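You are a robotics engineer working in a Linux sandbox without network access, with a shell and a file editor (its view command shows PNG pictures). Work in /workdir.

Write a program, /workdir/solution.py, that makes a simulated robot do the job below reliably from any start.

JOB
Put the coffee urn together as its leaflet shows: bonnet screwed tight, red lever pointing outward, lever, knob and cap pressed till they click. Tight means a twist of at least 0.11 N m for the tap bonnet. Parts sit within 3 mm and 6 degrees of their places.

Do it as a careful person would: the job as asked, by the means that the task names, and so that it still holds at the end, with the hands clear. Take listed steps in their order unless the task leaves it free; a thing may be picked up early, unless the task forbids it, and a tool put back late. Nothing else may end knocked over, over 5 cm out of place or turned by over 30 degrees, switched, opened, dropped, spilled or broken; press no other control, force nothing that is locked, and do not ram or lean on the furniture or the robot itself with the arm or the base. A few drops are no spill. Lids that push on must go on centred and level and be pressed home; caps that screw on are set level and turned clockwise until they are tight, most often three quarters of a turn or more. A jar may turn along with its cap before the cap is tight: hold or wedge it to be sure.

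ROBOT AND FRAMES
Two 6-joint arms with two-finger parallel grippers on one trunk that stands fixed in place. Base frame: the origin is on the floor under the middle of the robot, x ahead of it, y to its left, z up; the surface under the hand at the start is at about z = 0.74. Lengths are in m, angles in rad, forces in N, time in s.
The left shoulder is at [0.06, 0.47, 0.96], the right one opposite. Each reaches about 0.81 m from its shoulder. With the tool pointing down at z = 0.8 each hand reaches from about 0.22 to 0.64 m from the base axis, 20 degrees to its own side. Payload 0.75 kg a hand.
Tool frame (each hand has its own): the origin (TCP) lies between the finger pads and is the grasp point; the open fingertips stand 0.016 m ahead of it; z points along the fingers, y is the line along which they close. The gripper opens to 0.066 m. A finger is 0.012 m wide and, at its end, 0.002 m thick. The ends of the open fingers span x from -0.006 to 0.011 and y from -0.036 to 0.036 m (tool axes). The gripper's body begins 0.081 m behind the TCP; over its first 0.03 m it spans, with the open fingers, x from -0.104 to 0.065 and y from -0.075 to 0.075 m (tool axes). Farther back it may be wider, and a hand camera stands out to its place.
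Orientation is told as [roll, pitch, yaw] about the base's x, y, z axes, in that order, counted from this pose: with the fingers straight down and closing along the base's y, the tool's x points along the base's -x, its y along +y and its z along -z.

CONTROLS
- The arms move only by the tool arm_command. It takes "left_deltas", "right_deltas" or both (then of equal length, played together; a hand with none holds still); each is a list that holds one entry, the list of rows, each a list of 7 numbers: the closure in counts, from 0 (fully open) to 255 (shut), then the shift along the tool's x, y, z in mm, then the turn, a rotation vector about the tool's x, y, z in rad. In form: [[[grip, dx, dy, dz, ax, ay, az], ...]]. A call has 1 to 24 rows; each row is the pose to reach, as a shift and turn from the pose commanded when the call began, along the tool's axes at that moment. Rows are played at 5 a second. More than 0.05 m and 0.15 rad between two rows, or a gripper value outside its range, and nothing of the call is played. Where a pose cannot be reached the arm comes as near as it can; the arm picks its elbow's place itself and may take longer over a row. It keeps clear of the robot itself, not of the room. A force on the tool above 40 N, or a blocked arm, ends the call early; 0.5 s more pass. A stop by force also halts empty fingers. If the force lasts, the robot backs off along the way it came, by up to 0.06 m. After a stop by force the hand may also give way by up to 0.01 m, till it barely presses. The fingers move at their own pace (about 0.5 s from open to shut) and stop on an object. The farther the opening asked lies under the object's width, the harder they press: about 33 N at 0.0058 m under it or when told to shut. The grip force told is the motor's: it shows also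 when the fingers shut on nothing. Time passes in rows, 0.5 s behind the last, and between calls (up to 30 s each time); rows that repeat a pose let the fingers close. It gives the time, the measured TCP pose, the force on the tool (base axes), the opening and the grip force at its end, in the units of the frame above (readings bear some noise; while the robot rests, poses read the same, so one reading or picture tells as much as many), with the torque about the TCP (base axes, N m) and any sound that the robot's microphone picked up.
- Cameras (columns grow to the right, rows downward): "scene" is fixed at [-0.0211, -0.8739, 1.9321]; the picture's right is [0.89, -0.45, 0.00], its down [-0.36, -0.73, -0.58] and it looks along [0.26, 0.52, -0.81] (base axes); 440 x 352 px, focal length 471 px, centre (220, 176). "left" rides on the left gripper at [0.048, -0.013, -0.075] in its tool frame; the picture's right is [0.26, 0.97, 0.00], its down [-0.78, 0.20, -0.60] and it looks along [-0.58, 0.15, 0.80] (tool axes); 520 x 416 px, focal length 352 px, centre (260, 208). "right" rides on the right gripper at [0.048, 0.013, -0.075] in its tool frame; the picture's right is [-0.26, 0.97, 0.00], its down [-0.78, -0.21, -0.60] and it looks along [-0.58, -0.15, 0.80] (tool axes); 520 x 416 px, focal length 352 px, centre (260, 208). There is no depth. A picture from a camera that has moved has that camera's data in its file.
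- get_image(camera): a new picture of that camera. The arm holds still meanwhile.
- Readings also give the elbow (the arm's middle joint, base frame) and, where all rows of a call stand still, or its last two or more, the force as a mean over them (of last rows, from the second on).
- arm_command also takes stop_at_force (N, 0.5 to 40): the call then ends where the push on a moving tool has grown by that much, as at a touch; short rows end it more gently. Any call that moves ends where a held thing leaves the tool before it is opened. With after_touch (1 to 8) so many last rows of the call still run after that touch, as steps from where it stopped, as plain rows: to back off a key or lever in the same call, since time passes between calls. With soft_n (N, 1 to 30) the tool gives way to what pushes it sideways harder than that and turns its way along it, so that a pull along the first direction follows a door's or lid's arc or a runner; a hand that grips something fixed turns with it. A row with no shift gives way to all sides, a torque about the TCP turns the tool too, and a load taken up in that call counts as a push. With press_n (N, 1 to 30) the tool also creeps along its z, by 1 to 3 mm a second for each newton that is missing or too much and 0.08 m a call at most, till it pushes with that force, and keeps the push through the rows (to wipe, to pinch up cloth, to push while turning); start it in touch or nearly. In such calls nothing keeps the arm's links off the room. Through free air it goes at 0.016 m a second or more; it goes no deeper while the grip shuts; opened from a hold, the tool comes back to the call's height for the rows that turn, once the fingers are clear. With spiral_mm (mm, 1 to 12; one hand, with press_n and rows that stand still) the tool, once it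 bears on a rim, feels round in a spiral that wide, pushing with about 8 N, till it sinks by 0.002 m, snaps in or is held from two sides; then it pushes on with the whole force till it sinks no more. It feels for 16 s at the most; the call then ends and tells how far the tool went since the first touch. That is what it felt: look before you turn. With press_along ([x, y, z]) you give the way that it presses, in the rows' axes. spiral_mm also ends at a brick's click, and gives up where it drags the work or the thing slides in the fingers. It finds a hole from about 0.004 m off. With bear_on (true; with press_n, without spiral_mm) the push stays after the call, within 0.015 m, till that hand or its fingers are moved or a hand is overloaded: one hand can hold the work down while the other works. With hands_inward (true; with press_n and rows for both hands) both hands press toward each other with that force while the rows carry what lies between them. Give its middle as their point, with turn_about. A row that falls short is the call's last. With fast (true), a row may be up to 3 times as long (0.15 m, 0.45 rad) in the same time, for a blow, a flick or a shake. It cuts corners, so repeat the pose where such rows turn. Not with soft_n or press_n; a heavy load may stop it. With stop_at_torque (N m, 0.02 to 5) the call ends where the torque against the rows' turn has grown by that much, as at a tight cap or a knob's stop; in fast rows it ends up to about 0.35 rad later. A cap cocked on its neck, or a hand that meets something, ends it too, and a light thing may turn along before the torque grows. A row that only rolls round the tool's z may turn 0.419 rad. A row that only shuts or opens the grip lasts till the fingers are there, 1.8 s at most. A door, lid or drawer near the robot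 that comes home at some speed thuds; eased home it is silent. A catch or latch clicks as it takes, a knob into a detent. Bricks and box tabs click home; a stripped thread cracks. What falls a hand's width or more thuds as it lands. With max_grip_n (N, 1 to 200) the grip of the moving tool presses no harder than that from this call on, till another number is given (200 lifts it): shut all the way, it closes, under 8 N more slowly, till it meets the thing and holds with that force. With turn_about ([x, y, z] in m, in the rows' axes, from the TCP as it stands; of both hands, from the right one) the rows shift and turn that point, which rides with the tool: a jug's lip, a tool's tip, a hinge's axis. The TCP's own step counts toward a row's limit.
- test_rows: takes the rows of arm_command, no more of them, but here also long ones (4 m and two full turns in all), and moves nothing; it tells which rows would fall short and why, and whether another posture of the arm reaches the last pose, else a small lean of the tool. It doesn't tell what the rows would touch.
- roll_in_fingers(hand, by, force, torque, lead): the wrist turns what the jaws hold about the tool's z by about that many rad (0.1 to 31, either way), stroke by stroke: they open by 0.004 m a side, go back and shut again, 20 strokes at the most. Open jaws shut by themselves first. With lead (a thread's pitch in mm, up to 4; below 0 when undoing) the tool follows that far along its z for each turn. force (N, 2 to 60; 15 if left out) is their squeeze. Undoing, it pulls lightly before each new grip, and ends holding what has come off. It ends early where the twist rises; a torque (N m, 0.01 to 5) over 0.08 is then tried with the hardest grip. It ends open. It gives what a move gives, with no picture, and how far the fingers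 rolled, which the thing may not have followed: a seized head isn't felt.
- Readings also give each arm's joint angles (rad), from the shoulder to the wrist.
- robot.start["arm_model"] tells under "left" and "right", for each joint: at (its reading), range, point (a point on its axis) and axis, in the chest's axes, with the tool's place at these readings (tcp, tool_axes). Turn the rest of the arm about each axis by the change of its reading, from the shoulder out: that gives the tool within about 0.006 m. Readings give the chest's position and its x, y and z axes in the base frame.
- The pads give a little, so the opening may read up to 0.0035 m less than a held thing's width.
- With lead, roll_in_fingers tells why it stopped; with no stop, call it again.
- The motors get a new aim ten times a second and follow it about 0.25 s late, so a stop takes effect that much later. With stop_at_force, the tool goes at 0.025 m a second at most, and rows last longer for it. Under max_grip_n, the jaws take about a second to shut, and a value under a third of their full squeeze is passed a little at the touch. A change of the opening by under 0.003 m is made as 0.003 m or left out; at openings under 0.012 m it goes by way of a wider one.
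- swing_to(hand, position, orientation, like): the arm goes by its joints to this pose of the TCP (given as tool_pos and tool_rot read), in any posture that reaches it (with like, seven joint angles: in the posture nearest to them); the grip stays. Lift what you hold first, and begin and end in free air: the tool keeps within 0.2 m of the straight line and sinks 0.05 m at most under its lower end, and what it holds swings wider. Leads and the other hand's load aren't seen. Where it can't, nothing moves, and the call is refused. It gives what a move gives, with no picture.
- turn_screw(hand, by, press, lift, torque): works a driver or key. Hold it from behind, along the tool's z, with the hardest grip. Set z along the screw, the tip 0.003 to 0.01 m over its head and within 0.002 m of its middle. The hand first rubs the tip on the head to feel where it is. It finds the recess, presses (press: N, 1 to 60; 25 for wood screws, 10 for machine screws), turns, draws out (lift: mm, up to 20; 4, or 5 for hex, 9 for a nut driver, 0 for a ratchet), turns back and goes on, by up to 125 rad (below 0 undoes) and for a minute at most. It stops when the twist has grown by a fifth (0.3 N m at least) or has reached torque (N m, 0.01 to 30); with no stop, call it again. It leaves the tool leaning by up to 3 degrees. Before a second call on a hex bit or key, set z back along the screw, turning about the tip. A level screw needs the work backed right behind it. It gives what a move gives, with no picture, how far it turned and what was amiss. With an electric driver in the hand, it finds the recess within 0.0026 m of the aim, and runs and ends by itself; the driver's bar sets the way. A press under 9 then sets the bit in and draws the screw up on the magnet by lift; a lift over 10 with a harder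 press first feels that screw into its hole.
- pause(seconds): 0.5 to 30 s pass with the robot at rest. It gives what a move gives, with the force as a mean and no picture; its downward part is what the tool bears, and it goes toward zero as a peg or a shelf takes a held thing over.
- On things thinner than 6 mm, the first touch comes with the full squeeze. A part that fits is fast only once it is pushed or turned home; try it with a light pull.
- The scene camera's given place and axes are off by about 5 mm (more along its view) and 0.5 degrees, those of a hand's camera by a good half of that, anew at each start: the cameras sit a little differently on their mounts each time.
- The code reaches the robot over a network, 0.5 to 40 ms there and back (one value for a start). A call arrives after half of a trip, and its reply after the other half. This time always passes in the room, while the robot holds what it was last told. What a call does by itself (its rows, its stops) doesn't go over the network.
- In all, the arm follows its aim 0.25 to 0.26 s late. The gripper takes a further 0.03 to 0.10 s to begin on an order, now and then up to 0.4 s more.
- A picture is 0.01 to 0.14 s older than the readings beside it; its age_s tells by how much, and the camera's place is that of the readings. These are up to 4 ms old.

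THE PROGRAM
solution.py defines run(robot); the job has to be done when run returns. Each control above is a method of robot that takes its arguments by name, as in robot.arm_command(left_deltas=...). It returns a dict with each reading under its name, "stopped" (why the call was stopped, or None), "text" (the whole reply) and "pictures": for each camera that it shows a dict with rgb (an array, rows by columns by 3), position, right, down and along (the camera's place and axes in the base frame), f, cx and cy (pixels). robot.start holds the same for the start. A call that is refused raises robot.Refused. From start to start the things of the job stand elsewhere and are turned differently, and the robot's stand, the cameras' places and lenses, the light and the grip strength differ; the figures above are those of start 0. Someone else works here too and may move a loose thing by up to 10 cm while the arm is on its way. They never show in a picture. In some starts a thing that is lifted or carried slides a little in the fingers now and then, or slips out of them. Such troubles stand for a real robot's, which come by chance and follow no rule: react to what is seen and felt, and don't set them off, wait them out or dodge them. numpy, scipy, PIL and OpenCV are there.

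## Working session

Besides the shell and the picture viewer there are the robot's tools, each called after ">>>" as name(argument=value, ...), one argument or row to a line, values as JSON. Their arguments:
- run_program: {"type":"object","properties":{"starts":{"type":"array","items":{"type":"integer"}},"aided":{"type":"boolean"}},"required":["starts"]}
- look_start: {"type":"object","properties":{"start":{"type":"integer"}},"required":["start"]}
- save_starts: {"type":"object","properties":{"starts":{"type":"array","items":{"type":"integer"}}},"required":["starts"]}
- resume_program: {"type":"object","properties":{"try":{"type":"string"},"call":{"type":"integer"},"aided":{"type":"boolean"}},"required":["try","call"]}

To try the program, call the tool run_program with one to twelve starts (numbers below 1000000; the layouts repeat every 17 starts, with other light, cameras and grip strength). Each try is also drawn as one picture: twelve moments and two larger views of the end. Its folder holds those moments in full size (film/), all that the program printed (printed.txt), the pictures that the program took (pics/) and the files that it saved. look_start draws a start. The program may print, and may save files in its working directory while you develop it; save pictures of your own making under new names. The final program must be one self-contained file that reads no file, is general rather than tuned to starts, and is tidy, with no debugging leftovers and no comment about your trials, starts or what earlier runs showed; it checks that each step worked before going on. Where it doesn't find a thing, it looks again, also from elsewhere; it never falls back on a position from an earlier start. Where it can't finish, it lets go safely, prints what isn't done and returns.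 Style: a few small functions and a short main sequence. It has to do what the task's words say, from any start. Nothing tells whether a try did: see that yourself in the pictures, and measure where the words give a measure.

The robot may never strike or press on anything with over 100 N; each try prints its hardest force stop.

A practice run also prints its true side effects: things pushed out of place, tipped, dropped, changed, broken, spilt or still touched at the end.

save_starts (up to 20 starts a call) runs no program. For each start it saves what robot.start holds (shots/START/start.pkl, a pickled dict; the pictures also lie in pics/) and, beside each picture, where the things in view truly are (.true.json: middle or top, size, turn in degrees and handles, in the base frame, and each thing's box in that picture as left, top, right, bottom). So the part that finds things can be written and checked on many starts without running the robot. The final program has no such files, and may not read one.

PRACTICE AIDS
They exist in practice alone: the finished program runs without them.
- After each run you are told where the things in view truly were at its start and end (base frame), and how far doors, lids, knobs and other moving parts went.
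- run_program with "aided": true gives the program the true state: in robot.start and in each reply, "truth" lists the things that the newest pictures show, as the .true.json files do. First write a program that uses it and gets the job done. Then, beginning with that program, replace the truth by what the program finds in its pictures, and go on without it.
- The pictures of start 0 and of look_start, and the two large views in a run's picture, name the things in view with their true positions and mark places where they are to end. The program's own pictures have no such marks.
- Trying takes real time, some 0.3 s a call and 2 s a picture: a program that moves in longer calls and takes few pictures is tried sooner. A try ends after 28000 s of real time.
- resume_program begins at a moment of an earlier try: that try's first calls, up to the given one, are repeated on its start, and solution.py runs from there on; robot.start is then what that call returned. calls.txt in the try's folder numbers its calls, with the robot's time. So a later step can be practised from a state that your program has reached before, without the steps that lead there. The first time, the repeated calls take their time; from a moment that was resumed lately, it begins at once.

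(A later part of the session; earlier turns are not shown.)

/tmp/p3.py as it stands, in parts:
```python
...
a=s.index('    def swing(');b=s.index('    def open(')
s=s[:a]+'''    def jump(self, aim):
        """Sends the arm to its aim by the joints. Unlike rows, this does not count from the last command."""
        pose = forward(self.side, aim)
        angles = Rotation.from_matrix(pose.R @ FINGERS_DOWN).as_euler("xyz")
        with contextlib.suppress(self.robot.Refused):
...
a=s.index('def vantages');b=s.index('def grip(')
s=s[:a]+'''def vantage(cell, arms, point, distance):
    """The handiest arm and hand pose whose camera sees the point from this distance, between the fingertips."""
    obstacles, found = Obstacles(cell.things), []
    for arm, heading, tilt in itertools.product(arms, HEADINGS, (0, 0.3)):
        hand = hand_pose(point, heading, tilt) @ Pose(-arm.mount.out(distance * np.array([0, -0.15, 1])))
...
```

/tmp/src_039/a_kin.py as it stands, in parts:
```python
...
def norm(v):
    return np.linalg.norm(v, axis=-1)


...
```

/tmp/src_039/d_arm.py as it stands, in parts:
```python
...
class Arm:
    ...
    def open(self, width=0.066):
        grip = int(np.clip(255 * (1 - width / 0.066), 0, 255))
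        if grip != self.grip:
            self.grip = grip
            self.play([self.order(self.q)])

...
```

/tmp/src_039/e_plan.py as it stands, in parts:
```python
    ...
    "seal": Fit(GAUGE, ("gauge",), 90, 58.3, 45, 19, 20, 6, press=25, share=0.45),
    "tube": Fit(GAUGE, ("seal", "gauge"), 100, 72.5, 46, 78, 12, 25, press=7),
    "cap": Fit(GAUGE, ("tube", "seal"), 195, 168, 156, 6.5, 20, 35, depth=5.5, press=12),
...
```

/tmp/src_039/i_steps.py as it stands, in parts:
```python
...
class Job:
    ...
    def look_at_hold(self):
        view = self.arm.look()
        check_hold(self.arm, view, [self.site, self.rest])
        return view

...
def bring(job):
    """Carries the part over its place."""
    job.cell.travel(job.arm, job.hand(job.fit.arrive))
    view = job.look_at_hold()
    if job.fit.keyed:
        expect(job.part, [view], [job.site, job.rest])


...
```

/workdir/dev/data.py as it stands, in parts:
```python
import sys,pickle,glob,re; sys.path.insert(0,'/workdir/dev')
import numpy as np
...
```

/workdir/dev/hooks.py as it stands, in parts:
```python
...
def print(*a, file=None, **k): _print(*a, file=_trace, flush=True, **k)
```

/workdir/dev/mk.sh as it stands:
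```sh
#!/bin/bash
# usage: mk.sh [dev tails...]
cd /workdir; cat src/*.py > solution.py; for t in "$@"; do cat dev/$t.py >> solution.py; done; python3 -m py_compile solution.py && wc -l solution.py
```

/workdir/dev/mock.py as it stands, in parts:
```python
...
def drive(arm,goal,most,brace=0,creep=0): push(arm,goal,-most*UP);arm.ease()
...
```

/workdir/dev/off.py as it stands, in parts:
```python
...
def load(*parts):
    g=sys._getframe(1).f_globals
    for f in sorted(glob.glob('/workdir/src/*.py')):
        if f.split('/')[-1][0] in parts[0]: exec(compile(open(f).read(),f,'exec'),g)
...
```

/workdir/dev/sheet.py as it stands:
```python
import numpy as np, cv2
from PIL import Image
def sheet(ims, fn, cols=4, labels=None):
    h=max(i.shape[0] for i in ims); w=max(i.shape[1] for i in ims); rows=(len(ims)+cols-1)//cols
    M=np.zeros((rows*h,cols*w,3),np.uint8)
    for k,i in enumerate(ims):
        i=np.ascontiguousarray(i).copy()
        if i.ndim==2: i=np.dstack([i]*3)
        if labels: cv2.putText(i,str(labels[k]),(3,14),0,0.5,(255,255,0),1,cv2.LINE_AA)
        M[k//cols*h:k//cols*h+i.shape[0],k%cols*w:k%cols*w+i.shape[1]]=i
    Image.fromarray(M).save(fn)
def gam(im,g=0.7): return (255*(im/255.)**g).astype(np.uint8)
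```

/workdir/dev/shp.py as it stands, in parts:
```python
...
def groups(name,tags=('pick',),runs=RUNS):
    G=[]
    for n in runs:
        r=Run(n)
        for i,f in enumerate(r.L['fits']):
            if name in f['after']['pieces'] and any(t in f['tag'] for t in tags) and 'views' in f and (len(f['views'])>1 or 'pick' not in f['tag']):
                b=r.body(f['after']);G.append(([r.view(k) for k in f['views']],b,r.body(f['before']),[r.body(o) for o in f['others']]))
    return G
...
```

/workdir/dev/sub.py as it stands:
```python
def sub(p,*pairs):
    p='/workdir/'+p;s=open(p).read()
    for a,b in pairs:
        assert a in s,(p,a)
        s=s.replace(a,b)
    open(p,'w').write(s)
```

View /workdir/view/b.png

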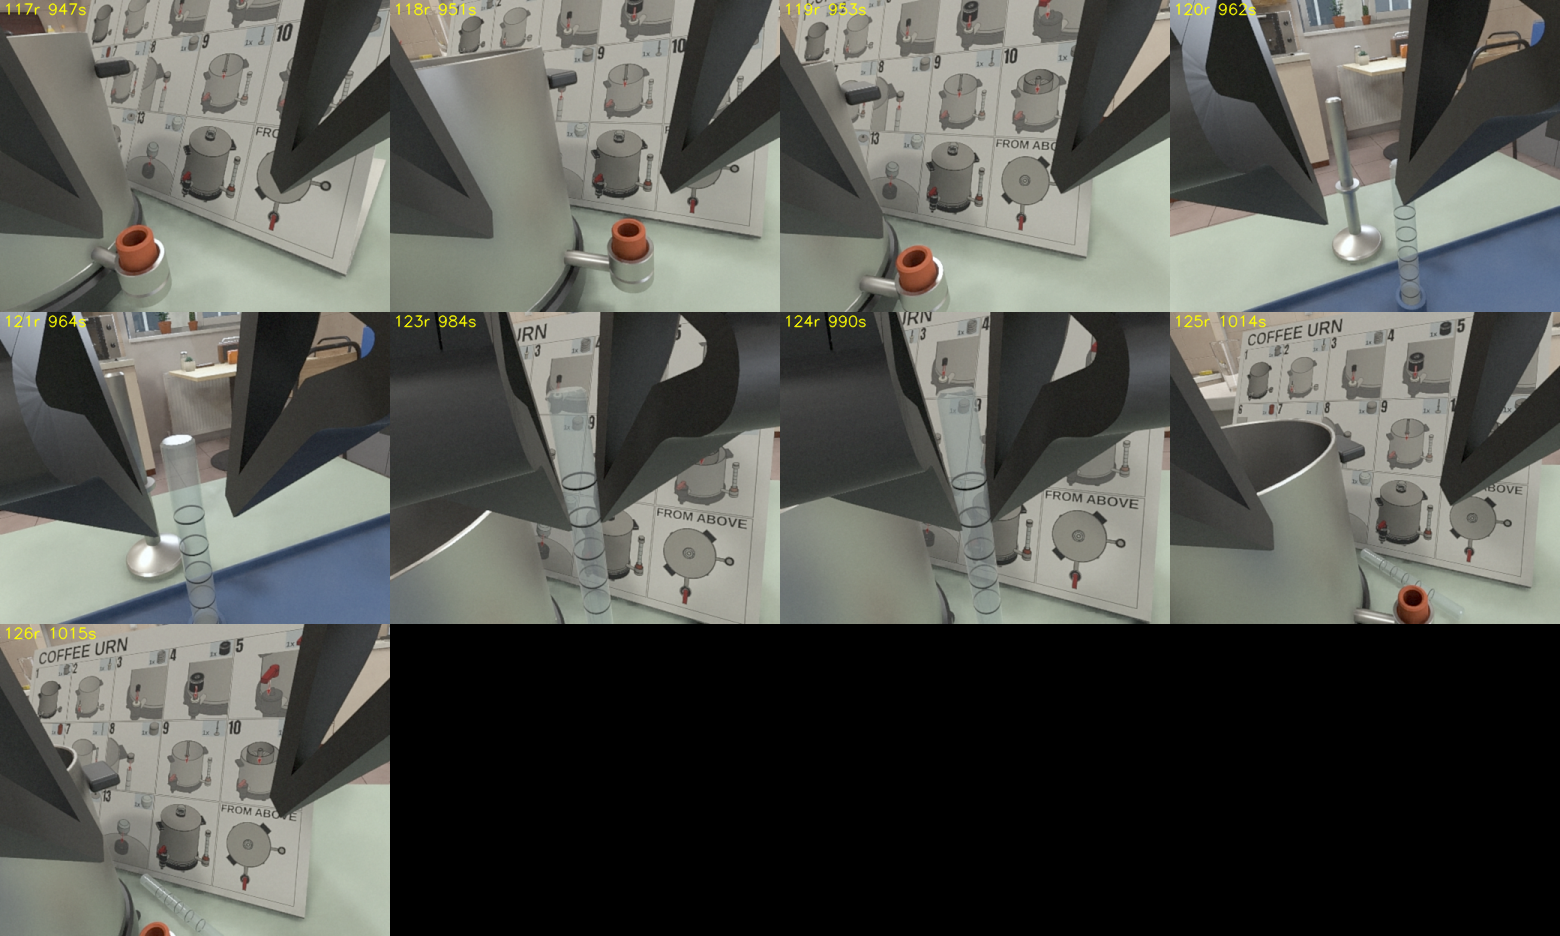

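View /workdir/view/a.png

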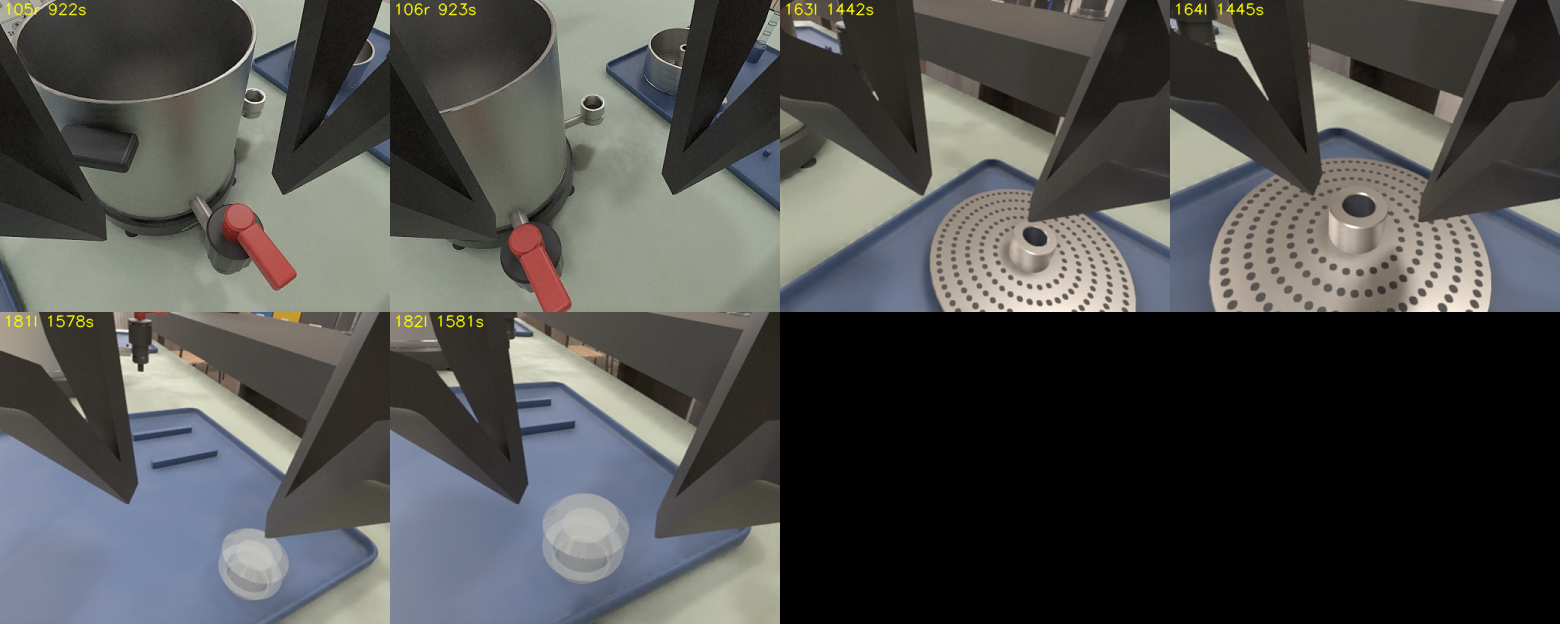

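```bash
cd /workdir; cp solution.py /tmp/solution_040.py; cp solution.py dev/solution_040.py
cat > solution.py <<'E'
def run(robot):
    s = robot.start
    print({k: s[k] for k in s if k.startswith("right_") or k == "t"})
    for cam in ("right", "left", "scene"):
        r = robot.get_image(camera=cam)
        print(cam, [t for t in r.get("truth") or [] if "gauge" in t["name"] and "cap" not in t["name"]])
E
```

```text
(no output)
```

>>> resume_program(
  try="040_start205",
  call=625,
  aided=true,
)

```text
start 205: the program ran to its end; ended at 1006 s after 3 calls; force stops 0; side effects: urn tube is still touched; picture: runs/041_start205/film.png
truly, at the start (base frame, m): coffee urn middle [0.543, -0.079, 0.827], turned -94.0 degrees; pump tube middle [0.47, -0.542, 0.813], turned 136.0 degrees; grounds basket middle [0.515, -0.353, 0.768], turned 70.0 degrees; water spreader middle [0.342, 0.244, 0.761], turned -86.0 degrees; urn lid middle [0.491, 0.321, 0.763], turned -86.0 degrees; tap plunger middle [0.248, -0.323, 0.773], turned -163.0 degrees; gauge seal middle [0.292, -0.335, 0.757], turned 41.0 degrees; gauge tube middle [0.455, -0.45, 0.805], turned -90.0 degrees; sight knob middle [0.331, 0.404, 0.758], turned -12.0 degrees; tap bonnet middle [0.35, -0.403, 0.761], turned -54.0 degrees; tap lever middle [0.284, -0.243, 0.754], turned -157.0 degrees; gauge cap middle [0.349, -0.314, 0.752], turned -73.0 degrees; parts tray middle [0.42, -0.365, 0.755], turned -90.0 degrees; parts tray middle [0.43, 0.302, 0.746], turned -86.0 degrees
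truly, at the end (base frame, m): coffee urn middle [0.629, -0.083, 0.827], turned -92.0 degrees; pump tube middle [0.47, -0.542, 0.813], turned 136.0 degrees; grounds basket middle [0.514, -0.354, 0.768], turned 70.0 degrees; water spreader middle [0.342, 0.244, 0.761], turned -86.0 degrees; urn lid middle [0.491, 0.321, 0.763], turned -86.0 degrees; gauge tube middle [0.647, -0.181, 0.869], turned 35.0 degrees; sight knob middle [0.331, 0.404, 0.758], turned -12.0 degrees; tap bonnet middle [0.525, -0.053, 0.821], turned 59.0 degrees; tap lever middle [0.508, -0.052, 0.849], turned -92.0 degrees; gauge cap middle [0.348, -0.314, 0.752], turned -74.0 degrees; coffee urn leaflet middle [0.86, -0.089, 0.873], turned -99.0 degrees; parts tray middle [0.419, -0.365, 0.755], turned -90.0 degrees; parts tray middle [0.43, 0.302, 0.746], turned -86.0 degrees
{'t': 1006.2, 'right_tool_pos': [0.6474, -0.1879, 0.9017], 'right_tool_rot': [0.075, -0.529, 0.436], 'right_contact_force': [-3.6, -1.3, 14.6], 'right_wrist_torque': [0.09, -0.14, -0.05], 'right_gripper_width': 0.0105, 'right_grasp_force': 21.6, 'right_joint angles': [0.422, 0.798, 0.0, 0.951, 0.108, 0.869, -0.082], 'right_elbow': [0.2942, -0.365, 1.127]}
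right [{'name': 'gauge seal', 'centre': [0.651, -0.181, 0.798], 'size': [0.02, 0.02, 0.027], 'yaw': 154.0, 'tilt': 10, 'foot_top_z': [0.782, 0.814]}, {'name': 'gauge tube', 'centre': [0.647, -0.181, 0.869], 'size': [0.012, 0.012, 0.122], 'yaw': 35.0, 'tilt': 6, 'foot_top_z': [0.807, 0.93]}]
left [{'name': 'gauge seal', 'centre': [0.651, -0.181, 0.798], 'size': [0.02, 0.02, 0.027], 'yaw': 154.0, 'tilt': 10, 'foot_top_z': [0.782, 0.814]}, {'name': 'gauge tube', 'centre': [0.647, -0.181, 0.869], 'size': [0.012, 0.012, 0.122], 'yaw': 35.0, 'tilt': 6, 'foot_top_z': [0.807, 0.93]}]
scene [{'name': 'gauge tube', 'centre': [0.647, -0.181, 0.869], 'size': [0.012, 0.012, 0.122], 'yaw': 35.0, 'tilt': 6, 'foot_top_z': [0.807, 0.93]}]
```

```bash
cd /workdir; dev/mk.sh; cmp solution.py dev/solution_040.py && echo restored; ls runs | tail -2; ls runs/041*/pics | tail -8
```

```text
1992 solution.py
restored
040_start217
041_start205
675_right.json
675_right.png
676_left.json
676_left.png
677_scene.json
677_scene.png
```

```bash
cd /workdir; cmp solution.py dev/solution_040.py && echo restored
python3 - <<'E'
import glob,re
rows=[]
for f in sorted(glob.glob('/workdir/runs/0*/trace.txt')):
    L=[l.rstrip() for l in open(f) if not l.startswith('  fit')]
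    cur=None
    for i,l in enumerate(L):
        if l.startswith('== '): cur=l.split()[1]
        if cur=='tube' and l.startswith(' engaged'):
            nxt=[]
            for m in L[i+1:i+25]:
                if m.startswith('  push'): nxt.append(re.search(r'push . *(\d+) left \[ *\S+ +\S+ +(\S+)\]',m).groups())
                elif m.startswith(' INSPECT'): nxt.append(m[8:40]+m[m.find('TRUE'):][:45]);break
            rows.append((float(re.search(r'h(\S+)',l).group(1)),f.split('/')[-2],nxt))
print(len(rows))
print(' '.join(f"{r[0]:.0f}" for r in sorted(rows)))
for r in sorted(rows,reverse=True)[:14]: print(r)
E
```

```text
restored
51
43 43 43 43 43 44 44 44 44 44 44 44 44 44 44 44 44 44 45 45 45 45 45 45 45 45 45 45 45 45 45 45 45 45 46 46 46 46 46 46 46 47 51 52 54 56 60 62 63 66 66
(66.2, '029_start156', [('2', '17.8'), ('0', '14.4'), ('0', '11.1'), ('0', '7.0'), ('0', '3.8'), ('0', '3.0'), ('2', '2.7'), ('4', '2.7'), ('7', '2.7'), ' tube True 0.19 d[ 0.2  0.2 -1.6TRUE v130 d[ 0.2 -0.9 -0.0] tilt 0 yaw 74 urn'])
(65.9, '027_start131', [('2', '19.9'), ('0', '14.2'), ('0', '12.8'), ('1', '9.2'), ('0', '6.4'), ('0', '5.3'), ('1', '3.7'), ('2', '3.7'), ('5', '3.6'), ('7', '3.5'), ' tube True 0.28 d[ 0.5 -0.0 -0.7TRUE v124 d[ 0.9 -1.2 -0.0] tilt 0 yaw 108 ur'])
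(62.9, '028_start132', [('2', '17.9'), ('1', '14.6'), ('0', '13.8'), ('2', '6.2'), ('0', '2.2'), ('0', '1.9'), ('3', '1.9'), ('6', '1.5'), ('7', '1.4'), ' tube True 0.19 d[ 0.4  0.2 -1.2TRUE v108 d[ 1.1  0.2 -0.0] tilt 0 yaw -35 ur'])
(61.7, '027_start128', [('2', '18.8'), ('4', '17.4'), ('5', '9.1'), ('2', '4.0'), ('0', '2.7'), ('1', '2.6'), ('4', '2.5'), ('7', '2.3'), ('7', '2.3'), ' tube True 0.42 d[-0.0  0.4 -1.2TRUE v111 d[ 0.4  0.9 -0.0] tilt 0 yaw 60 urn'])
(60.3, '023_start81', [('2', '16.3'), ('2', '16.2'), ('5', '1.7'), ('2', '1.4'), ('4', '1.0'), ('7', '1.0'), ' tube True 0.32 d[ 0.7 -0.2 -0.6TRUE v124 d[ 1.2  1.2 -0.0] tilt 1 yaw -59 ur'])
(56.1, '027_start126', [('2', '10.5'), ('0', '7.8'), ('0', '6.5'), ('1', '3.6'), ('0', '3.6'), ('3', '3.3'), ('6', '3.3'), ('7', '3.4'), ' tube True 0.42 d[ 0.1  0.3 -1.2TRUE v104 d[-1.4  0.1 -0.0] tilt 0 yaw 84 urn'])
(53.6, '029_start148', [('2', '7.3'), ('0', '3.0'), ('0', '2.3'), ('2', '2.0'), ('5', '2.0'), ('7', '1.7'), ' tube True 0.21 d[ 0.4  0.1 -1.5TRUE v129 d[-1.0 -0.5 -0.0] tilt 0 yaw 108 ur'])
(52.0, '020_start51', [('2', '7.8'), ('2', '6.1'), ('2', '4.3'), ('2', '2.1'), ('2', '1.3'), ('4', '1.2'), ('7', '1.1'), ('7', '1.1'), ' tube True 0.33 d[-0.0 -0.3  1.0TRUE v99 d[-0.5  0.7 -0.0] tilt 0 yaw 56 urn '])
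(50.9, '023_start88', [('2', '6.2'), ('1', '4.8'), ('2', '4.7'), ('5', '4.7'), ('7', '4.7'), ' tube True 0.54 d[ 0.0  0.1 -1.6TRUE v136 d[ 0.0  0.2 -0.0] tilt 0 yaw 64 urn'])
(46.6, '020_start52', [('2', '2.7'), ('2', '2.7'), ('5', '2.5'), ('7', '2.5'), ' tube True 0.21 d[ 0.1 -0.1 -0.6TRUE v95 d[ 0.8 -0.2 -0.0] tilt 0 yaw 96 urn '])
(46.3, '027_start127', [('2', '4.2'), ('5', '4.1'), ('7', '4.0'), ' tube True 0.33 d[-0.1  0.5 -0.9TRUE v115 d[ 0.2  0.5 -0.0] tilt 0 yaw 60 urn'])
(46.3, '022_start74', [('2', '4.3'), ('5', '4.2'), ('7', '4.3'), ' tube True 0.47 d[ 0.2  0.2 -1.4TRUE v103 d[-0.2 -0.3 -0.0] tilt 0 yaw 61 urn'])
(46.3, '022_start69', [('2', '4.0'), ('5', '3.6'), ('7', '3.3'), ' tube True 0.33 d[ 0.5 -0.1 -0.9TRUE v98 d[-0.4 -0.9 -0.0] tilt 1 yaw 91 urn '])
(46.1, '027_start125', [('2', '4.2'), ('5', '4.2'), ('7', '4.1'), ' tube True 0.44 d[ 0.2  0.5 -1.2TRUE v100 d[ 1.3  0.2 -0.0] tilt 0 yaw 88 urn'])
```

```bash
cd /workdir; cat > /tmp/ed.py <<'E'
import sys; sys.path.insert(0,'/workdir/dev')
import os; os.chdir('/workdir')
from sub import sub
sub('src/e_plan.py',('100, 72.5, 46, 78, 12, 25, press=7)','100, 72.5, 46, 78, 12, 25, depth=12, press=7)'))
sub('src/i_steps.py',('''        job.look_at_hold()
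    return job.height < job.fit.entry - job.fit.depth''','''        job.look_at_hold()
    if job.name == "tube" and 3 < job.fit.entry - job.height <= job.fit.depth:  # it rubs in the seal, or dents its rim
        drive(arm, job.deepest, job.fit.press)
    return job.height < job.fit.entry - job.fit.depth'''))
E
python3 /tmp/ed.py; grep -n "\.depth" src/*.py | cut -c1-150; dev/mk.sh; diff dev/solution_040.py solution.py; cd dev; timeout 200 python3 mock.py 17 2>&1 | tail -n 1 | cut -c1-250
```

```text
src/i_steps.py:97:    if job.name == "tube" and 3 < job.fit.entry - job.height <= job.fit.depth:  # it rubs in the seal, or dents its rim
src/i_steps.py:99:    return job.height < job.fit.entry - job.fit.depth and not (soft and job.part.pose.lean > 0.15)
1994 solution.py
772c772
<     "tube": Fit(GAUGE, ("seal", "gauge"), 100, 72.5, 46, 78, 12, 25, press=7),
---
>     "tube": Fit(GAUGE, ("seal", "gauge"), 100, 72.5, 46, 78, 12, 25, depth=12, press=7),
1703a1704,1705
>     if job.name == "tube" and 3 < job.fit.entry - job.height <= job.fit.depth:  # it rubs in the seal, or dents its rim
>         drive(arm, job.deepest, job.fit.press)
0 plu:r10 spr:r20 bon:r20 lev:r10* lev:r10 [r17 e1.4] sea:r20 [l26 e1.2] tub:r10 cap:r-0 [r17 e1.4] [l26 e1.2] pum:r30 bas:r20 spr:l40 lid:l40 kno:l40 [r34 e1.1] [132] [283, 96] 28s
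```

>>> run_program(
  starts=[208,211,212,213,214,215,222,234],
)

```text
start 208: the program ran to its end; ended at 1344 s after 893 calls; force stops 0; side effects: none; picture: runs/042_start208/film.png
truly, at the start (base frame, m): coffee urn middle [0.509, 0.016, 0.827], turned -93.0 degrees; pump tube middle [0.39, -0.432, 0.813], turned -167.0 degrees; grounds basket middle [0.5, -0.22, 0.768], turned -90.0 degrees; water spreader middle [0.343, 0.399, 0.759], turned -162.0 degrees; urn lid middle [0.501, 0.441, 0.763], turned -80.0 degrees; tap plunger middle [0.368, -0.176, 0.777], turned -24.0 degrees; tap spring middle [0.319, -0.286, 0.752], turned 114.0 degrees; gauge seal middle [0.288, -0.345, 0.757], turned -71.0 degrees; gauge tube middle [0.455, -0.35, 0.805], turned -90.0 degrees; sight knob middle [0.294, 0.507, 0.758], turned -99.0 degrees; tap bonnet middle [0.295, -0.434, 0.757], turned 95.0 degrees; tap lever middle [0.263, -0.156, 0.754], turned -113.0 degrees; gauge cap middle [0.451, -0.459, 0.748], turned 180.0 degrees; parts tray middle [0.42, -0.265, 0.755], turned -90.0 degrees
truly, at the end (base frame, m): coffee urn middle [0.507, 0.014, 0.827], turned -92.0 degrees; water spreader middle [0.534, 0.038, 0.905], turned 65.0 degrees; urn lid middle [0.534, 0.04, 0.927], turned -37.0 degrees; gauge seal middle [0.53, -0.085, 0.8], turned 79.0 degrees; gauge tube middle [0.53, -0.085, 0.847], turned 15.0 degrees; sight knob middle [0.534, 0.04, 0.952], turned -60.0 degrees; tap bonnet middle [0.402, 0.044, 0.821], turned -164.0 degrees; tap lever middle [0.386, 0.044, 0.849], turned -92.0 degrees; gauge cap middle [0.53, -0.085, 0.904], turned 110.0 degrees; parts tray middle [0.443, 0.415, 0.746], turned -80.0 degrees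; parts tray middle [0.42, -0.265, 0.755], turned -90.0 degrees
The urn is assembled.

start 211: the program ran to its end; ended at 1421 s after 905 calls; force stops 0; side effects: none; picture: runs/042_start211/film.png
truly, at the start (base frame, m): coffee urn middle [0.531, -0.044, 0.827], turned -92.0 degrees; pump tube middle [0.349, -0.468, 0.817], turned -1.0 degrees; grounds basket middle [0.481, -0.314, 0.768], turned -4.0 degrees; water spreader middle [0.342, 0.245, 0.761], turned -96.0 degrees; urn lid middle [0.503, 0.294, 0.763], turned -96.0 degrees; tap plunger middle [0.246, -0.483, 0.773], turned -143.0 degrees; tap spring middle [0.428, -0.531, 0.748], turned -157.0 degrees; gauge seal middle [0.411, -0.455, 0.757], turned -177.0 degrees; gauge tube middle [0.455, -0.45, 0.805], turned -90.0 degrees; sight knob middle [0.328, 0.383, 0.758], turned 22.0 degrees; tap bonnet middle [0.561, -0.543, 0.757], turned -123.0 degrees; tap lever middle [0.251, -0.249, 0.753], turned 49.0 degrees; gauge cap middle [0.286, -0.442, 0.752], turned 178.0 degrees; parts tray middle [0.42, -0.365, 0.755], turned -90.0 degrees; parts tray middle [0.439, 0.286, 0.746], turned -96.0 degrees
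truly, at the end (base frame, m): coffee urn middle [0.528, -0.046, 0.827], turned -92.0 degrees; water spreader middle [0.555, -0.022, 0.905], turned 8.0 degrees; urn lid middle [0.555, -0.02, 0.927], turned -31.0 degrees; gauge seal middle [0.553, -0.144, 0.8], turned 140.0 degrees; gauge tube middle [0.554, -0.144, 0.847], turned 14.0 degrees; sight knob middle [0.555, -0.02, 0.952], turned 102.0 degrees; tap bonnet middle [0.424, -0.017, 0.821], turned -162.0 degrees; tap lever middle [0.408, -0.017, 0.849], turned -92.0 degrees; gauge cap middle [0.554, -0.144, 0.904], turned -69.0 degrees; parts tray middle [0.42, -0.365, 0.755], turned -90.0 degrees; parts tray middle [0.439, 0.286, 0.746], turned -96.0 degrees
bonnet: the bonnet is not where it was
The urn is assembled.

start 212: the program ran to its end; ended at 1589 s after 987 calls; force stops 0; side effects: none; picture: runs/042_start212/film.png
truly, at the start (base frame, m): coffee urn middle [0.502, 0.02, 0.827], turned -108.0 degrees; pump tube middle [0.558, -0.5, 0.813], turned -57.0 degrees; grounds basket middle [0.5, -0.27, 0.768], turned -90.0 degrees; water spreader middle [0.39, 0.286, 0.761], turned -72.0 degrees; urn lid middle [0.515, 0.397, 0.763], turned -72.0 degrees; tap plunger middle [0.312, -0.197, 0.777], turned -152.0 degrees; tap spring middle [0.451, -0.438, 0.752], turned -63.0 degrees; gauge seal middle [0.614, -0.397, 0.749], turned 106.0 degrees; gauge tube middle [0.455, -0.4, 0.805], turned -90.0 degrees; sight knob middle [0.36, 0.389, 0.758], turned -173.0 degrees; tap bonnet middle [0.304, -0.354, 0.761], turned 70.0 degrees; tap lever middle [0.311, -0.237, 0.754], turned -90.0 degrees; gauge cap middle [0.383, -0.285, 0.752], turned -165.0 degrees; parts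 tray middle [0.42, -0.315, 0.755], turned -90.0 degrees; parts tray middle [0.461, 0.364, 0.746], turned -72.0 degrees
truly, at the end (base frame, m): coffee urn middle [0.499, 0.017, 0.827], turned -105.0 degrees; water spreader middle [0.531, 0.036, 0.905], turned 12.0 degrees; urn lid middle [0.53, 0.036, 0.927], turned -31.0 degrees; gauge seal middle [0.498, -0.084, 0.8], turned 95.0 degrees; gauge tube middle [0.498, -0.084, 0.847], turned -38.0 degrees; sight knob middle [0.53, 0.036, 0.952], turned -101.0 degrees; tap bonnet middle [0.404, 0.07, 0.821], turned -50.0 degrees; tap lever middle [0.388, 0.075, 0.849], turned -106.0 degrees; gauge cap middle [0.498, -0.084, 0.904], turned 146.0 degrees; parts tray middle [0.42, -0.315, 0.755], turned -90.0 degrees; parts tray middle [0.461, 0.364, 0.746], turned -72.0 degrees
The urn is assembled.

start 213: the program ran to its end; ended at 1337 s after 870 calls; force stops 0; side effects: none; picture: runs/042_start213/film.png
truly, at the start (base frame, m): coffee urn middle [0.508, -0.015, 0.827], turned -109.0 degrees; pump tube middle [0.587, -0.388, 0.817], turned -175.0 degrees; grounds basket middle [0.532, -0.284, 0.768], turned -176.0 degrees; water spreader middle [0.378, 0.263, 0.761], turned -90.0 degrees; urn lid middle [0.532, 0.33, 0.763], turned -90.0 degrees; tap plunger middle [0.44, -0.235, 0.777], turned -90.0 degrees; tap spring middle [0.356, -0.246, 0.752], turned -172.0 degrees; gauge seal middle [0.65, -0.327, 0.753], turned 151.0 degrees; gauge tube middle [0.505, -0.4, 0.805], turned -90.0 degrees; sight knob middle [0.421, 0.465, 0.754], turned -135.0 degrees; tap bonnet middle [0.434, -0.502, 0.757], turned 3.0 degrees; tap lever middle [0.294, -0.402, 0.748], turned -7.0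 degrees; gauge cap middle [0.439, -0.358, 0.752], turned -60.0 degrees; parts tray middle [0.47, 0.315, 0.746], turned -90.0 degrees; parts tray middle [0.47, -0.315, 0.755], turned -90.0 degrees
truly, at the end (base frame, m): coffee urn middle [0.503, -0.02, 0.827], turned -103.0 degrees; water spreader middle [0.536, -0.001, 0.905], turned 8.0 degrees; urn lid middle [0.535, -0.001, 0.927], turned -65.0 degrees; gauge seal middle [0.506, -0.122, 0.8], turned -83.0 degrees; gauge tube middle [0.507, -0.122, 0.847], turned -39.0 degrees; sight knob middle [0.535, -0.001, 0.952], turned -80.0 degrees; tap bonnet middle [0.406, 0.029, 0.821], turned -92.0 degrees; tap lever middle [0.39, 0.033, 0.849], turned -103.0 degrees; gauge cap middle [0.507, -0.122, 0.904], turned -113.0 degrees; parts tray middle [0.47, 0.315, 0.746], turned -90.0 degrees; parts tray middle [0.472, -0.316, 0.755], turned -89.0 degrees
The urn is assembled.

start 214: the program ran to its end; ended at 1513 s after 955 calls; force stops 0; side effects: none; picture: runs/042_start214/film.png
truly, at the start (base frame, m): coffee urn middle [0.486, -0.009, 0.827], turned -92.0 degrees; pump tube middle [0.293, -0.365, 0.817], turned 151.0 degrees; grounds basket middle [0.45, -0.32, 0.768], turned -90.0 degrees; water spreader middle [0.307, 0.261, 0.762], turned 104.0 degrees; urn lid middle [0.48, 0.342, 0.763], turned -83.0 degrees; tap plunger middle [0.318, -0.276, 0.777], turned -45.0 degrees; tap spring middle [0.318, -0.432, 0.752], turned -124.0 degrees; gauge seal middle [0.344, -0.541, 0.753], turned -130.0 degrees; gauge tube middle [0.405, -0.45, 0.805], turned -90.0 degrees; sight knob middle [0.338, 0.372, 0.758], turned -132.0 degrees; tap bonnet middle [0.251, -0.526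, 0.757], turned 152.0 degrees; tap lever middle [0.257, -0.264, 0.752], turned 20.0 degrees; gauge cap middle [0.48, -0.528, 0.748], turned -114.0 degrees; parts tray middle [0.37, -0.365, 0.755], turned -90.0 degrees; parts tray middle [0.42, 0.32, 0.746], turned -83.0 degrees
truly, at the end (base frame, m): coffee urn middle [0.485, -0.01, 0.827], turned -91.0 degrees; water spreader middle [0.512, 0.014, 0.905], turned -23.0 degrees; urn lid middle [0.511, 0.016, 0.927], turned -31.0 degrees; gauge seal middle [0.51, -0.109, 0.8], turned -130.0 degrees; gauge tube middle [0.509, -0.109, 0.847], turned -46.0 degrees; sight knob middle [0.511, 0.016, 0.952], turned 97.0 degrees; tap bonnet middle [0.381, 0.018, 0.821], turned -74.0 degrees; tap lever middle [0.364, 0.019, 0.849], turned -92.0 degrees; gauge cap middle [0.509, -0.109, 0.904], turned -143.0 degrees; parts tray middle [0.37, -0.365, 0.755], turned -90.0 degrees; parts tray middle [0.42, 0.32, 0.746], turned -83.0 degrees
cap: the cap is not where it was
The urn is assembled.

start 215: the program ran to its end; ended at 1532 s after 986 calls; force stops 0; side effects: none; picture: runs/042_start215/film.png
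truly, at the start (base frame, m): coffee urn middle [0.496, 0.014, 0.827], turned -107.0 degrees; pump tube middle [0.57, -0.385, 0.817], turned -90.0 degrees; grounds basket middle [0.55, -0.27, 0.768], turned -90.0 degrees; water spreader middle [0.365, 0.327, 0.762], turned 178.0 degrees; urn lid middle [0.566, 0.377, 0.763], turned -89.0 degrees; tap plunger middle [0.645, -0.229, 0.773], turned 57.0 degrees; tap spring middle [0.397, -0.364, 0.752], turned 60.0 degrees; gauge seal middle [0.444, -0.419, 0.757], turned 153.0 degrees; gauge tube middle [0.505, -0.4, 0.805], turned -90.0 degrees; sight knob middle [0.424, 0.459, 0.758], turned -156.0 degrees; tap bonnet middle [0.528, -0.486, 0.757], turned 80.0 degrees; tap lever middle [0.351, -0.221, 0.752], turned 79.0 degrees; gauge cap middle [0.422, -0.281, 0.752], turned -127.0 degrees; parts tray middle [0.504, 0.362, 0.746], turned -89.0 degrees; parts tray middle [0.47, -0.315, 0.755], turned -90.0 degrees
truly, at the end (base frame, m): coffee urn middle [0.492, 0.01, 0.827], turned -103.0 degrees; water spreader middle [0.524, 0.03, 0.905], turned 54.0 degrees; urn lid middle [0.524, 0.03, 0.927], turned -176.0 degrees; gauge seal middle [0.496, -0.093, 0.8], turned -34.0 degrees; gauge tube middle [0.496, -0.092, 0.847], turned -22.0 degrees; sight knob middle [0.524, 0.03, 0.952], turned 57.0 degrees; tap bonnet middle [0.396, 0.059, 0.821], turned 28.0 degrees; tap lever middle [0.38, 0.063, 0.849], turned -103.0 degrees; gauge cap middle [0.496, -0.092, 0.904], turned -61.0 degrees; parts tray middle [0.47, -0.315, 0.755], turned -90.0 degrees; parts tray middle [0.504, 0.362, 0.746], turned -89.0 degrees
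seal: the seal is not where it was
The urn is assembled.

start 222: the program ran to its end; ended at 1515 s after 938 calls; force stops 0; side effects: none; picture: runs/042_start222/film.png
truly, at the start (base frame, m): coffee urn middle [0.543, -0.079, 0.827], turned -94.0 degrees; pump tube middle [0.47, -0.542, 0.813], turned 136.0 degrees; grounds basket middle [0.515, -0.353, 0.768], turned 70.0 degrees; water spreader middle [0.342, 0.244, 0.761], turned -86.0 degrees; urn lid middle [0.491, 0.321, 0.763], turned -86.0 degrees; tap plunger middle [0.248, -0.323, 0.773], turned -163.0 degrees; tap spring middle [0.323, -0.48, 0.752], turned 121.0 degrees; gauge seal middle [0.292, -0.335, 0.757], turned 41.0 degrees; gauge tube middle [0.455, -0.45, 0.805], turned -90.0 degrees; sight knob middle [0.331, 0.404, 0.758], turned -12.0 degrees; tap bonnet middle [0.35, -0.403, 0.761], turned -54.0 degrees; tap lever middle [0.284, -0.243, 0.754], turned -157.0 degrees; gauge cap middle [0.349, -0.314, 0.752], turned -73.0 degrees; parts tray middle [0.43, 0.302, 0.746], turned -86.0 degrees; parts tray middle [0.42, -0.365, 0.755], turned -90.0 degrees
truly, at the end (base frame, m): coffee urn middle [0.523, -0.129, 0.827], turned -94.0 degrees; urn lid middle [0.551, -0.106, 0.927], turned 161.0 degrees; gauge seal middle [0.543, -0.229, 0.8], turned -162.0 degrees; gauge tube middle [0.543, -0.229, 0.847], turned 2.0 degrees; sight knob middle [0.551, -0.106, 0.952], turned -124.0 degrees; tap bonnet middle [0.419, -0.096, 0.821], turned 54.0 degrees; tap lever middle [0.403, -0.095, 0.849], turned -92.0 degrees; gauge cap middle [0.543, -0.228, 0.904], turned 36.0 degrees; parts tray middle [0.42, -0.365, 0.755], turned -90.0 degrees; parts tray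 middle [0.43, 0.302, 0.746], turned -86.0 degrees
plunger: the urn is not where it was
The urn is assembled.

start 234: the program ran to its end; ended at 1514 s after 989 calls; force stops 0; side effects: none; picture: runs/042_start234/film.png
truly, at the start (base frame, m): coffee urn middle [0.556, 0.036, 0.827], turned -89.0 degrees; pump tube middle [0.648, -0.453, 0.813], turned -124.0 degrees; grounds basket middle [0.537, -0.251, 0.768], turned -89.0 degrees; water spreader middle [0.362, 0.357, 0.762], turned 168.0 degrees; urn lid middle [0.589, 0.384, 0.764], turned 8.0 degrees; tap plunger middle [0.298, -0.222, 0.773], turned 107.0 degrees; tap spring middle [0.621, -0.369, 0.752], turned -16.0 degrees; gauge seal middle [0.465, -0.372, 0.757], turned 146.0 degrees; gauge tube middle [0.505, -0.35, 0.805], turned -90.0 degrees; sight knob middle [0.371, 0.476, 0.758], turned 11.0 degrees; tap bonnet middle [0.433, -0.281, 0.761], turned 172.0 degrees; tap lever middle [0.33, -0.154, 0.754], turned -88.0 degrees; gauge cap middle [0.405, -0.451, 0.748], turned 175.0 degrees; parts tray middle [0.508, 0.381, 0.746], turned -94.0 degrees; parts tray middle [0.47, -0.265, 0.755], turned -90.0 degrees
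truly, at the end (base frame, m): coffee urn middle [0.554, 0.035, 0.827], turned -86.0 degrees; water spreader middle [0.578, 0.064, 0.905], turned -127.0 degrees; urn lid middle [0.579, 0.062, 0.927], turned 21.0 degrees; gauge seal middle [0.587, -0.06, 0.8], turned 115.0 degrees; gauge tube middle [0.588, -0.06, 0.847], turned -144.0 degrees; sight knob middle [0.579, 0.062, 0.952], turned -137.0 degrees; tap bonnet middle [0.447, 0.054, 0.821], turned -100.0 degrees; tap lever middle [0.431, 0.053, 0.849], turned -87.0 degrees; gauge cap middle [0.587, -0.06, 0.904], turned 110.0 degrees; parts tray middle [0.508, 0.381, 0.746], turned -94.0 degrees; parts tray middle [0.469, -0.266, 0.755], turned -90.0 degrees
The urn is assembled.
```

```bash
cd /workdir; cmp <(cat src/*.py) solution.py && cmp solution.py runs/042_start208/solution.py && echo same; cp solution.py dev/solution_042.py; stat -c '%z %n' runs/042_start*/film.png | sort | tail -1
```

```text
same
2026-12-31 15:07:19.965044792 +0000 runs/042_start212/film.png
```

>>> run_program(
  starts=[219,223,233],
)

```text
start 219: the program ran to its end; ended at 1378 s after 896 calls; force stops 0; side effects: none; picture: runs/043_start219/film.png
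truly, at the start (base frame, m): coffee urn middle [0.55, -0.011, 0.827], turned -104.0 degrees; pump tube middle [0.376, -0.341, 0.817], turned 72.0 degrees; grounds basket middle [0.55, -0.27, 0.768], turned -90.0 degrees; water spreader middle [0.394, 0.332, 0.762], turned 56.0 degrees; urn lid middle [0.576, 0.348, 0.763], turned -93.0 degrees; tap plunger middle [0.353, -0.214, 0.777], turned -97.0 degrees; tap spring middle [0.458, -0.427, 0.752], turned -1.0 degrees; gauge seal middle [0.425, -0.479, 0.749], turned 9.0 degrees; gauge tube middle [0.505, -0.4, 0.805], turned -90.0 degrees; sight knob middle [0.422, 0.453, 0.758], turned -126.0 degrees; tap bonnet middle [0.341, -0.415, 0.761], turned 114.0 degrees; tap lever middle [0.314, -0.181, 0.754], turned 4.0 degrees; gauge cap middle [0.492, -0.357, 0.752], turned 52.0 degrees; parts tray middle [0.513, 0.337, 0.746], turned -93.0 degrees; parts tray middle [0.47, -0.315, 0.755], turned -90.0 degrees
truly, at the end (base frame, m): coffee urn middle [0.543, -0.018, 0.827], turned -98.0 degrees; water spreader middle [0.574, 0.003, 0.905], turned -69.0 degrees; urn lid middle [0.573, 0.005, 0.927], turned -180.0 degrees; gauge seal middle [0.557, -0.119, 0.8], turned 122.0 degrees; gauge tube middle [0.557, -0.119, 0.847], turned -98.0 degrees; sight knob middle [0.573, 0.005, 0.952], turned 97.0 degrees; tap bonnet middle [0.443, 0.022, 0.821], turned 10.0 degrees; tap lever middle [0.427, 0.025, 0.849], turned -98.0 degrees; gauge cap middle [0.557, -0.119, 0.904], turned -18.0 degrees; parts tray middle [0.47, -0.315, 0.755], turned -90.0 degrees; parts tray middle [0.513, 0.337, 0.746], turned -93.0 degrees
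The urn is assembled.

start 223: the program ran to its end; ended at 1873 s after 1123 calls; force stops 0; side effects: none; picture: runs/043_start223/film.png
truly, at the start (base frame, m): coffee urn middle [0.417, -0.031, 0.827], turned -98.0 degrees; pump tube middle [0.266, -0.442, 0.817], turned 39.0 degrees; grounds basket middle [0.45, -0.32, 0.768], turned -90.0 degrees; water spreader middle [0.333, 0.241, 0.761], turned -85.0 degrees; urn lid middle [0.48, 0.323, 0.763], turned -85.0 degrees; tap plunger middle [0.196, -0.442, 0.773], turned 166.0 degrees; tap spring middle [0.523, -0.557, 0.748], turned 158.0 degrees; gauge seal middle [0.303, -0.324, 0.757], turned 87.0 degrees; gauge tube middle [0.405, -0.45, 0.805], turned -90.0 degrees; sight knob middle [0.343, 0.4, 0.758], turned -13.0 degrees; tap bonnet middle [0.452, -0.536, 0.757], turned -164.0 degrees; tap lever middle [0.261, -0.287, 0.754], turned -90.0 degrees; gauge cap middle [0.367, -0.306, 0.752], turned -51.0 degrees; parts tray middle [0.419, 0.302, 0.746], turned -85.0 degrees; parts tray middle [0.37, -0.365, 0.755], turned -90.0 degrees
truly, at the end (base frame, m): coffee urn middle [0.413, -0.033, 0.827], turned -97.0 degrees; pump tube middle [0.442, -0.011, 0.851], turned 0.0 degrees; water spreader middle [0.442, -0.012, 0.905], turned -2.0 degrees; urn lid middle [0.442, -0.01, 0.927], turned -36.0 degrees; gauge seal middle [0.428, -0.133, 0.8], turned -122.0 degrees; gauge tube middle [0.429, -0.133, 0.847], turned -7.0 degrees; sight knob middle [0.442, -0.01, 0.952], turned 59.0 degrees; tap bonnet middle [0.311, 0.005, 0.821], turned 115.0 degrees; gauge cap middle [0.429, -0.133, 0.904], turned 15.0 degrees; parts tray middle [0.37, -0.365, 0.755], turned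 -90.0 degrees; parts tray middle [0.419, 0.302, 0.746], turned -85.0 degrees
plunger: the fingers missed the plunger
plunger: the fingers missed the plunger
plunger: the fingers missed the plunger
The urn is assembled.

start 233: the program ran to its end; ended at 1725 s after 1079 calls; force stops 0; side effects: none; picture: runs/043_start233/film.png
truly, at the start (base frame, m): coffee urn middle [0.547, 0.093, 0.827], turned -89.0 degrees; pump tube middle [0.554, -0.34, 0.817], turned -73.0 degrees; grounds basket middle [0.5, -0.22, 0.768], turned -90.0 degrees; water spreader middle [0.295, 0.35, 0.762], turned 25.0 degrees; urn lid middle [0.494, 0.423, 0.763], turned -80.0 degrees; tap plunger middle [0.39, -0.185, 0.777], turned -90.0 degrees; tap spring middle [0.303, -0.308, 0.752], turned 45.0 degrees; gauge seal middle [0.596, -0.277, 0.753], turned 52.0 degrees; gauge tube middle [0.455, -0.35, 0.805], turned -90.0 degrees; sight knob middle [0.269, 0.517, 0.756], turned 117.0 degrees; tap bonnet middle [0.294, -0.374, 0.761], turned 111.0 degrees; tap lever middle [0.311, -0.187, 0.754], turned -90.0 degrees; gauge cap middle [0.475, -0.385, 0.752], turned 156.0 degrees; parts tray middle [0.42, -0.265, 0.755], turned -90.0 degrees; parts tray middle [0.435, 0.397, 0.746], turned -80.0 degrees
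truly, at the end (base frame, m): coffee urn middle [0.546, 0.093, 0.827], turned -90.0 degrees; water spreader middle [0.573, 0.12, 0.905], turned -81.0 degrees; urn lid middle [0.574, 0.12, 0.927], turned 167.0 degrees; gauge seal middle [0.574, -0.004, 0.8], turned 159.0 degrees; gauge tube middle [0.574, -0.004, 0.847], turned 30.0 degrees; sight knob middle [0.574, 0.12, 0.952], turned -27.0 degrees; tap bonnet middle [0.441, 0.118, 0.821], turned -93.0 degrees; tap lever middle [0.424, 0.118, 0.849], turned -90.0 degrees; gauge cap middle [0.574, -0.004, 0.904], turned -61.0 degrees; parts tray middle [0.435, 0.397, 0.746], turned -80.0 degrees; parts tray middle [0.42, -0.265, 0.755], turned -90.0 degrees
lid: the lid slipped out of the fingers
The urn is assembled.
```

```bash
cd /workdir; cmp solution.py runs/043_start233/solution.py && cmp solution.py runs/042_start208/solution.py && echo same_as_tested; grep -n -i "open(\"\|open('\|pickle\|truth\|trial\|TODO\|debug\|start [0-9]" solution.py; grep -n "^import\|^from\|print(" solution.py
cd dev; cat > fin.py <<'E'
import glob,cv2,json,numpy as np
from sheet import *
def pics(run):
    d=glob.glob(f'/workdir/runs/{run}')[0]
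    T=[float(l.split()[1]) for l in open(d+'/calls.txt') if 'get_image' in l]
    F=[f for n,f in sorted((int(f.split('/')[-1].split('_')[0]),f) for f in glob.glob(d+'/pics/*.png')) if n]
    return [(T[k],f,json.load(open(f[:-3]+'json'))) for k,f in enumerate(F)]
def im(f): return cv2.resize(gam(cv2.imread(f)[::-1,::-1,::-1].copy()),(260,208),interpolation=cv2.INTER_AREA)
def sees(j,p):
    d=np.array(p)-j['position'];z=d@j['along']
    return z>0 and abs(j['f']*(d@j['right'])/z)<170 and -190<j['f']*(d@j['down'])/z<60
I,N=[],[]
P=pics('043_start223');L=[p for p in P if p[0]>1050 and sees(p[2],(.295,.007,.849)) and np.linalg.norm(np.array(p[2]['position'])-(.295,.007,.849))<.4]
for t,f,j in L[:3]+L[-3:]: I.append(im(f));N.append(f'223 lever {t:.0f}')
L=[p for p in P if p[0]<700 and np.linalg.norm(np.array(p[2]['position'])-(.196,-.442,.78))<.15]
for t,f,j in L[:12][1::2]: I.append(im(f));N.append(f'223 plunger {t:.0f}')
P=pics('043_start233');L=[p for p in P if p[0]>1300 and np.linalg.norm(np.array(p[2]['position'])-(.494,.423,.78))<.3 and p[2]['position'][2]<1.0]
for t,f,j in L[:12]: I.append(im(f));N.append(f'233 lid {t:.0f}')
sheet(I,'/workdir/view/a.png',6,N)
I,N=[],[]
for run,p in (('042_start211',(.561,-.543,.757)),('042_start214',(.48,-.528,.748)),('042_start215',(.444,-.419,.757))):
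    L=[q for q in pics(run) if q[0]>100 and np.linalg.norm(np.array(q[2]['position'])-p)<.24 and q[2]['position'][2]<.99 and sees(q[2],p)]
    for t,f,j in L[:6]: I.append(im(f));N.append(f'{run[-3:]} {t:.0f}')
sheet(I,'/workdir/view/b.png',6,N)
E
python3 fin.py
```

```text
same_as_tested
1147:        trials = []
1153:                trials.append((colour[tile].max(), attitude, places[tile], colour[tile]))
1155:        for _, attitude, spots, colour in sorted(trials, key=lambda trial: -trial[0])[:250]:
1973:    cell, todo, troubles = Cell(robot), list(FITS), 0
1975:    while todo and troubles < 8:
1981:            fit_part(cell, todo[0], again=troubles > 0)
1982:            todo.pop(0)
1985:            print(f"{todo[0]}: {trouble}")
1994:    print(f"Not done: {', '.join(todo)}." if todo else "The urn is assembled.")
2:import contextlib
3:import itertools
4:from dataclasses import dataclass, replace
6:import cv2
7:import numpy as np
8:from scipy.optimize import least_squares
9:from scipy.spatial.transform import Rotation
1985:            print(f"{todo[0]}: {trouble}")
1990:        print(trouble)
1994:    print(f"Not done: {', '.join(todo)}." if todo else "The urn is assembled.")
```

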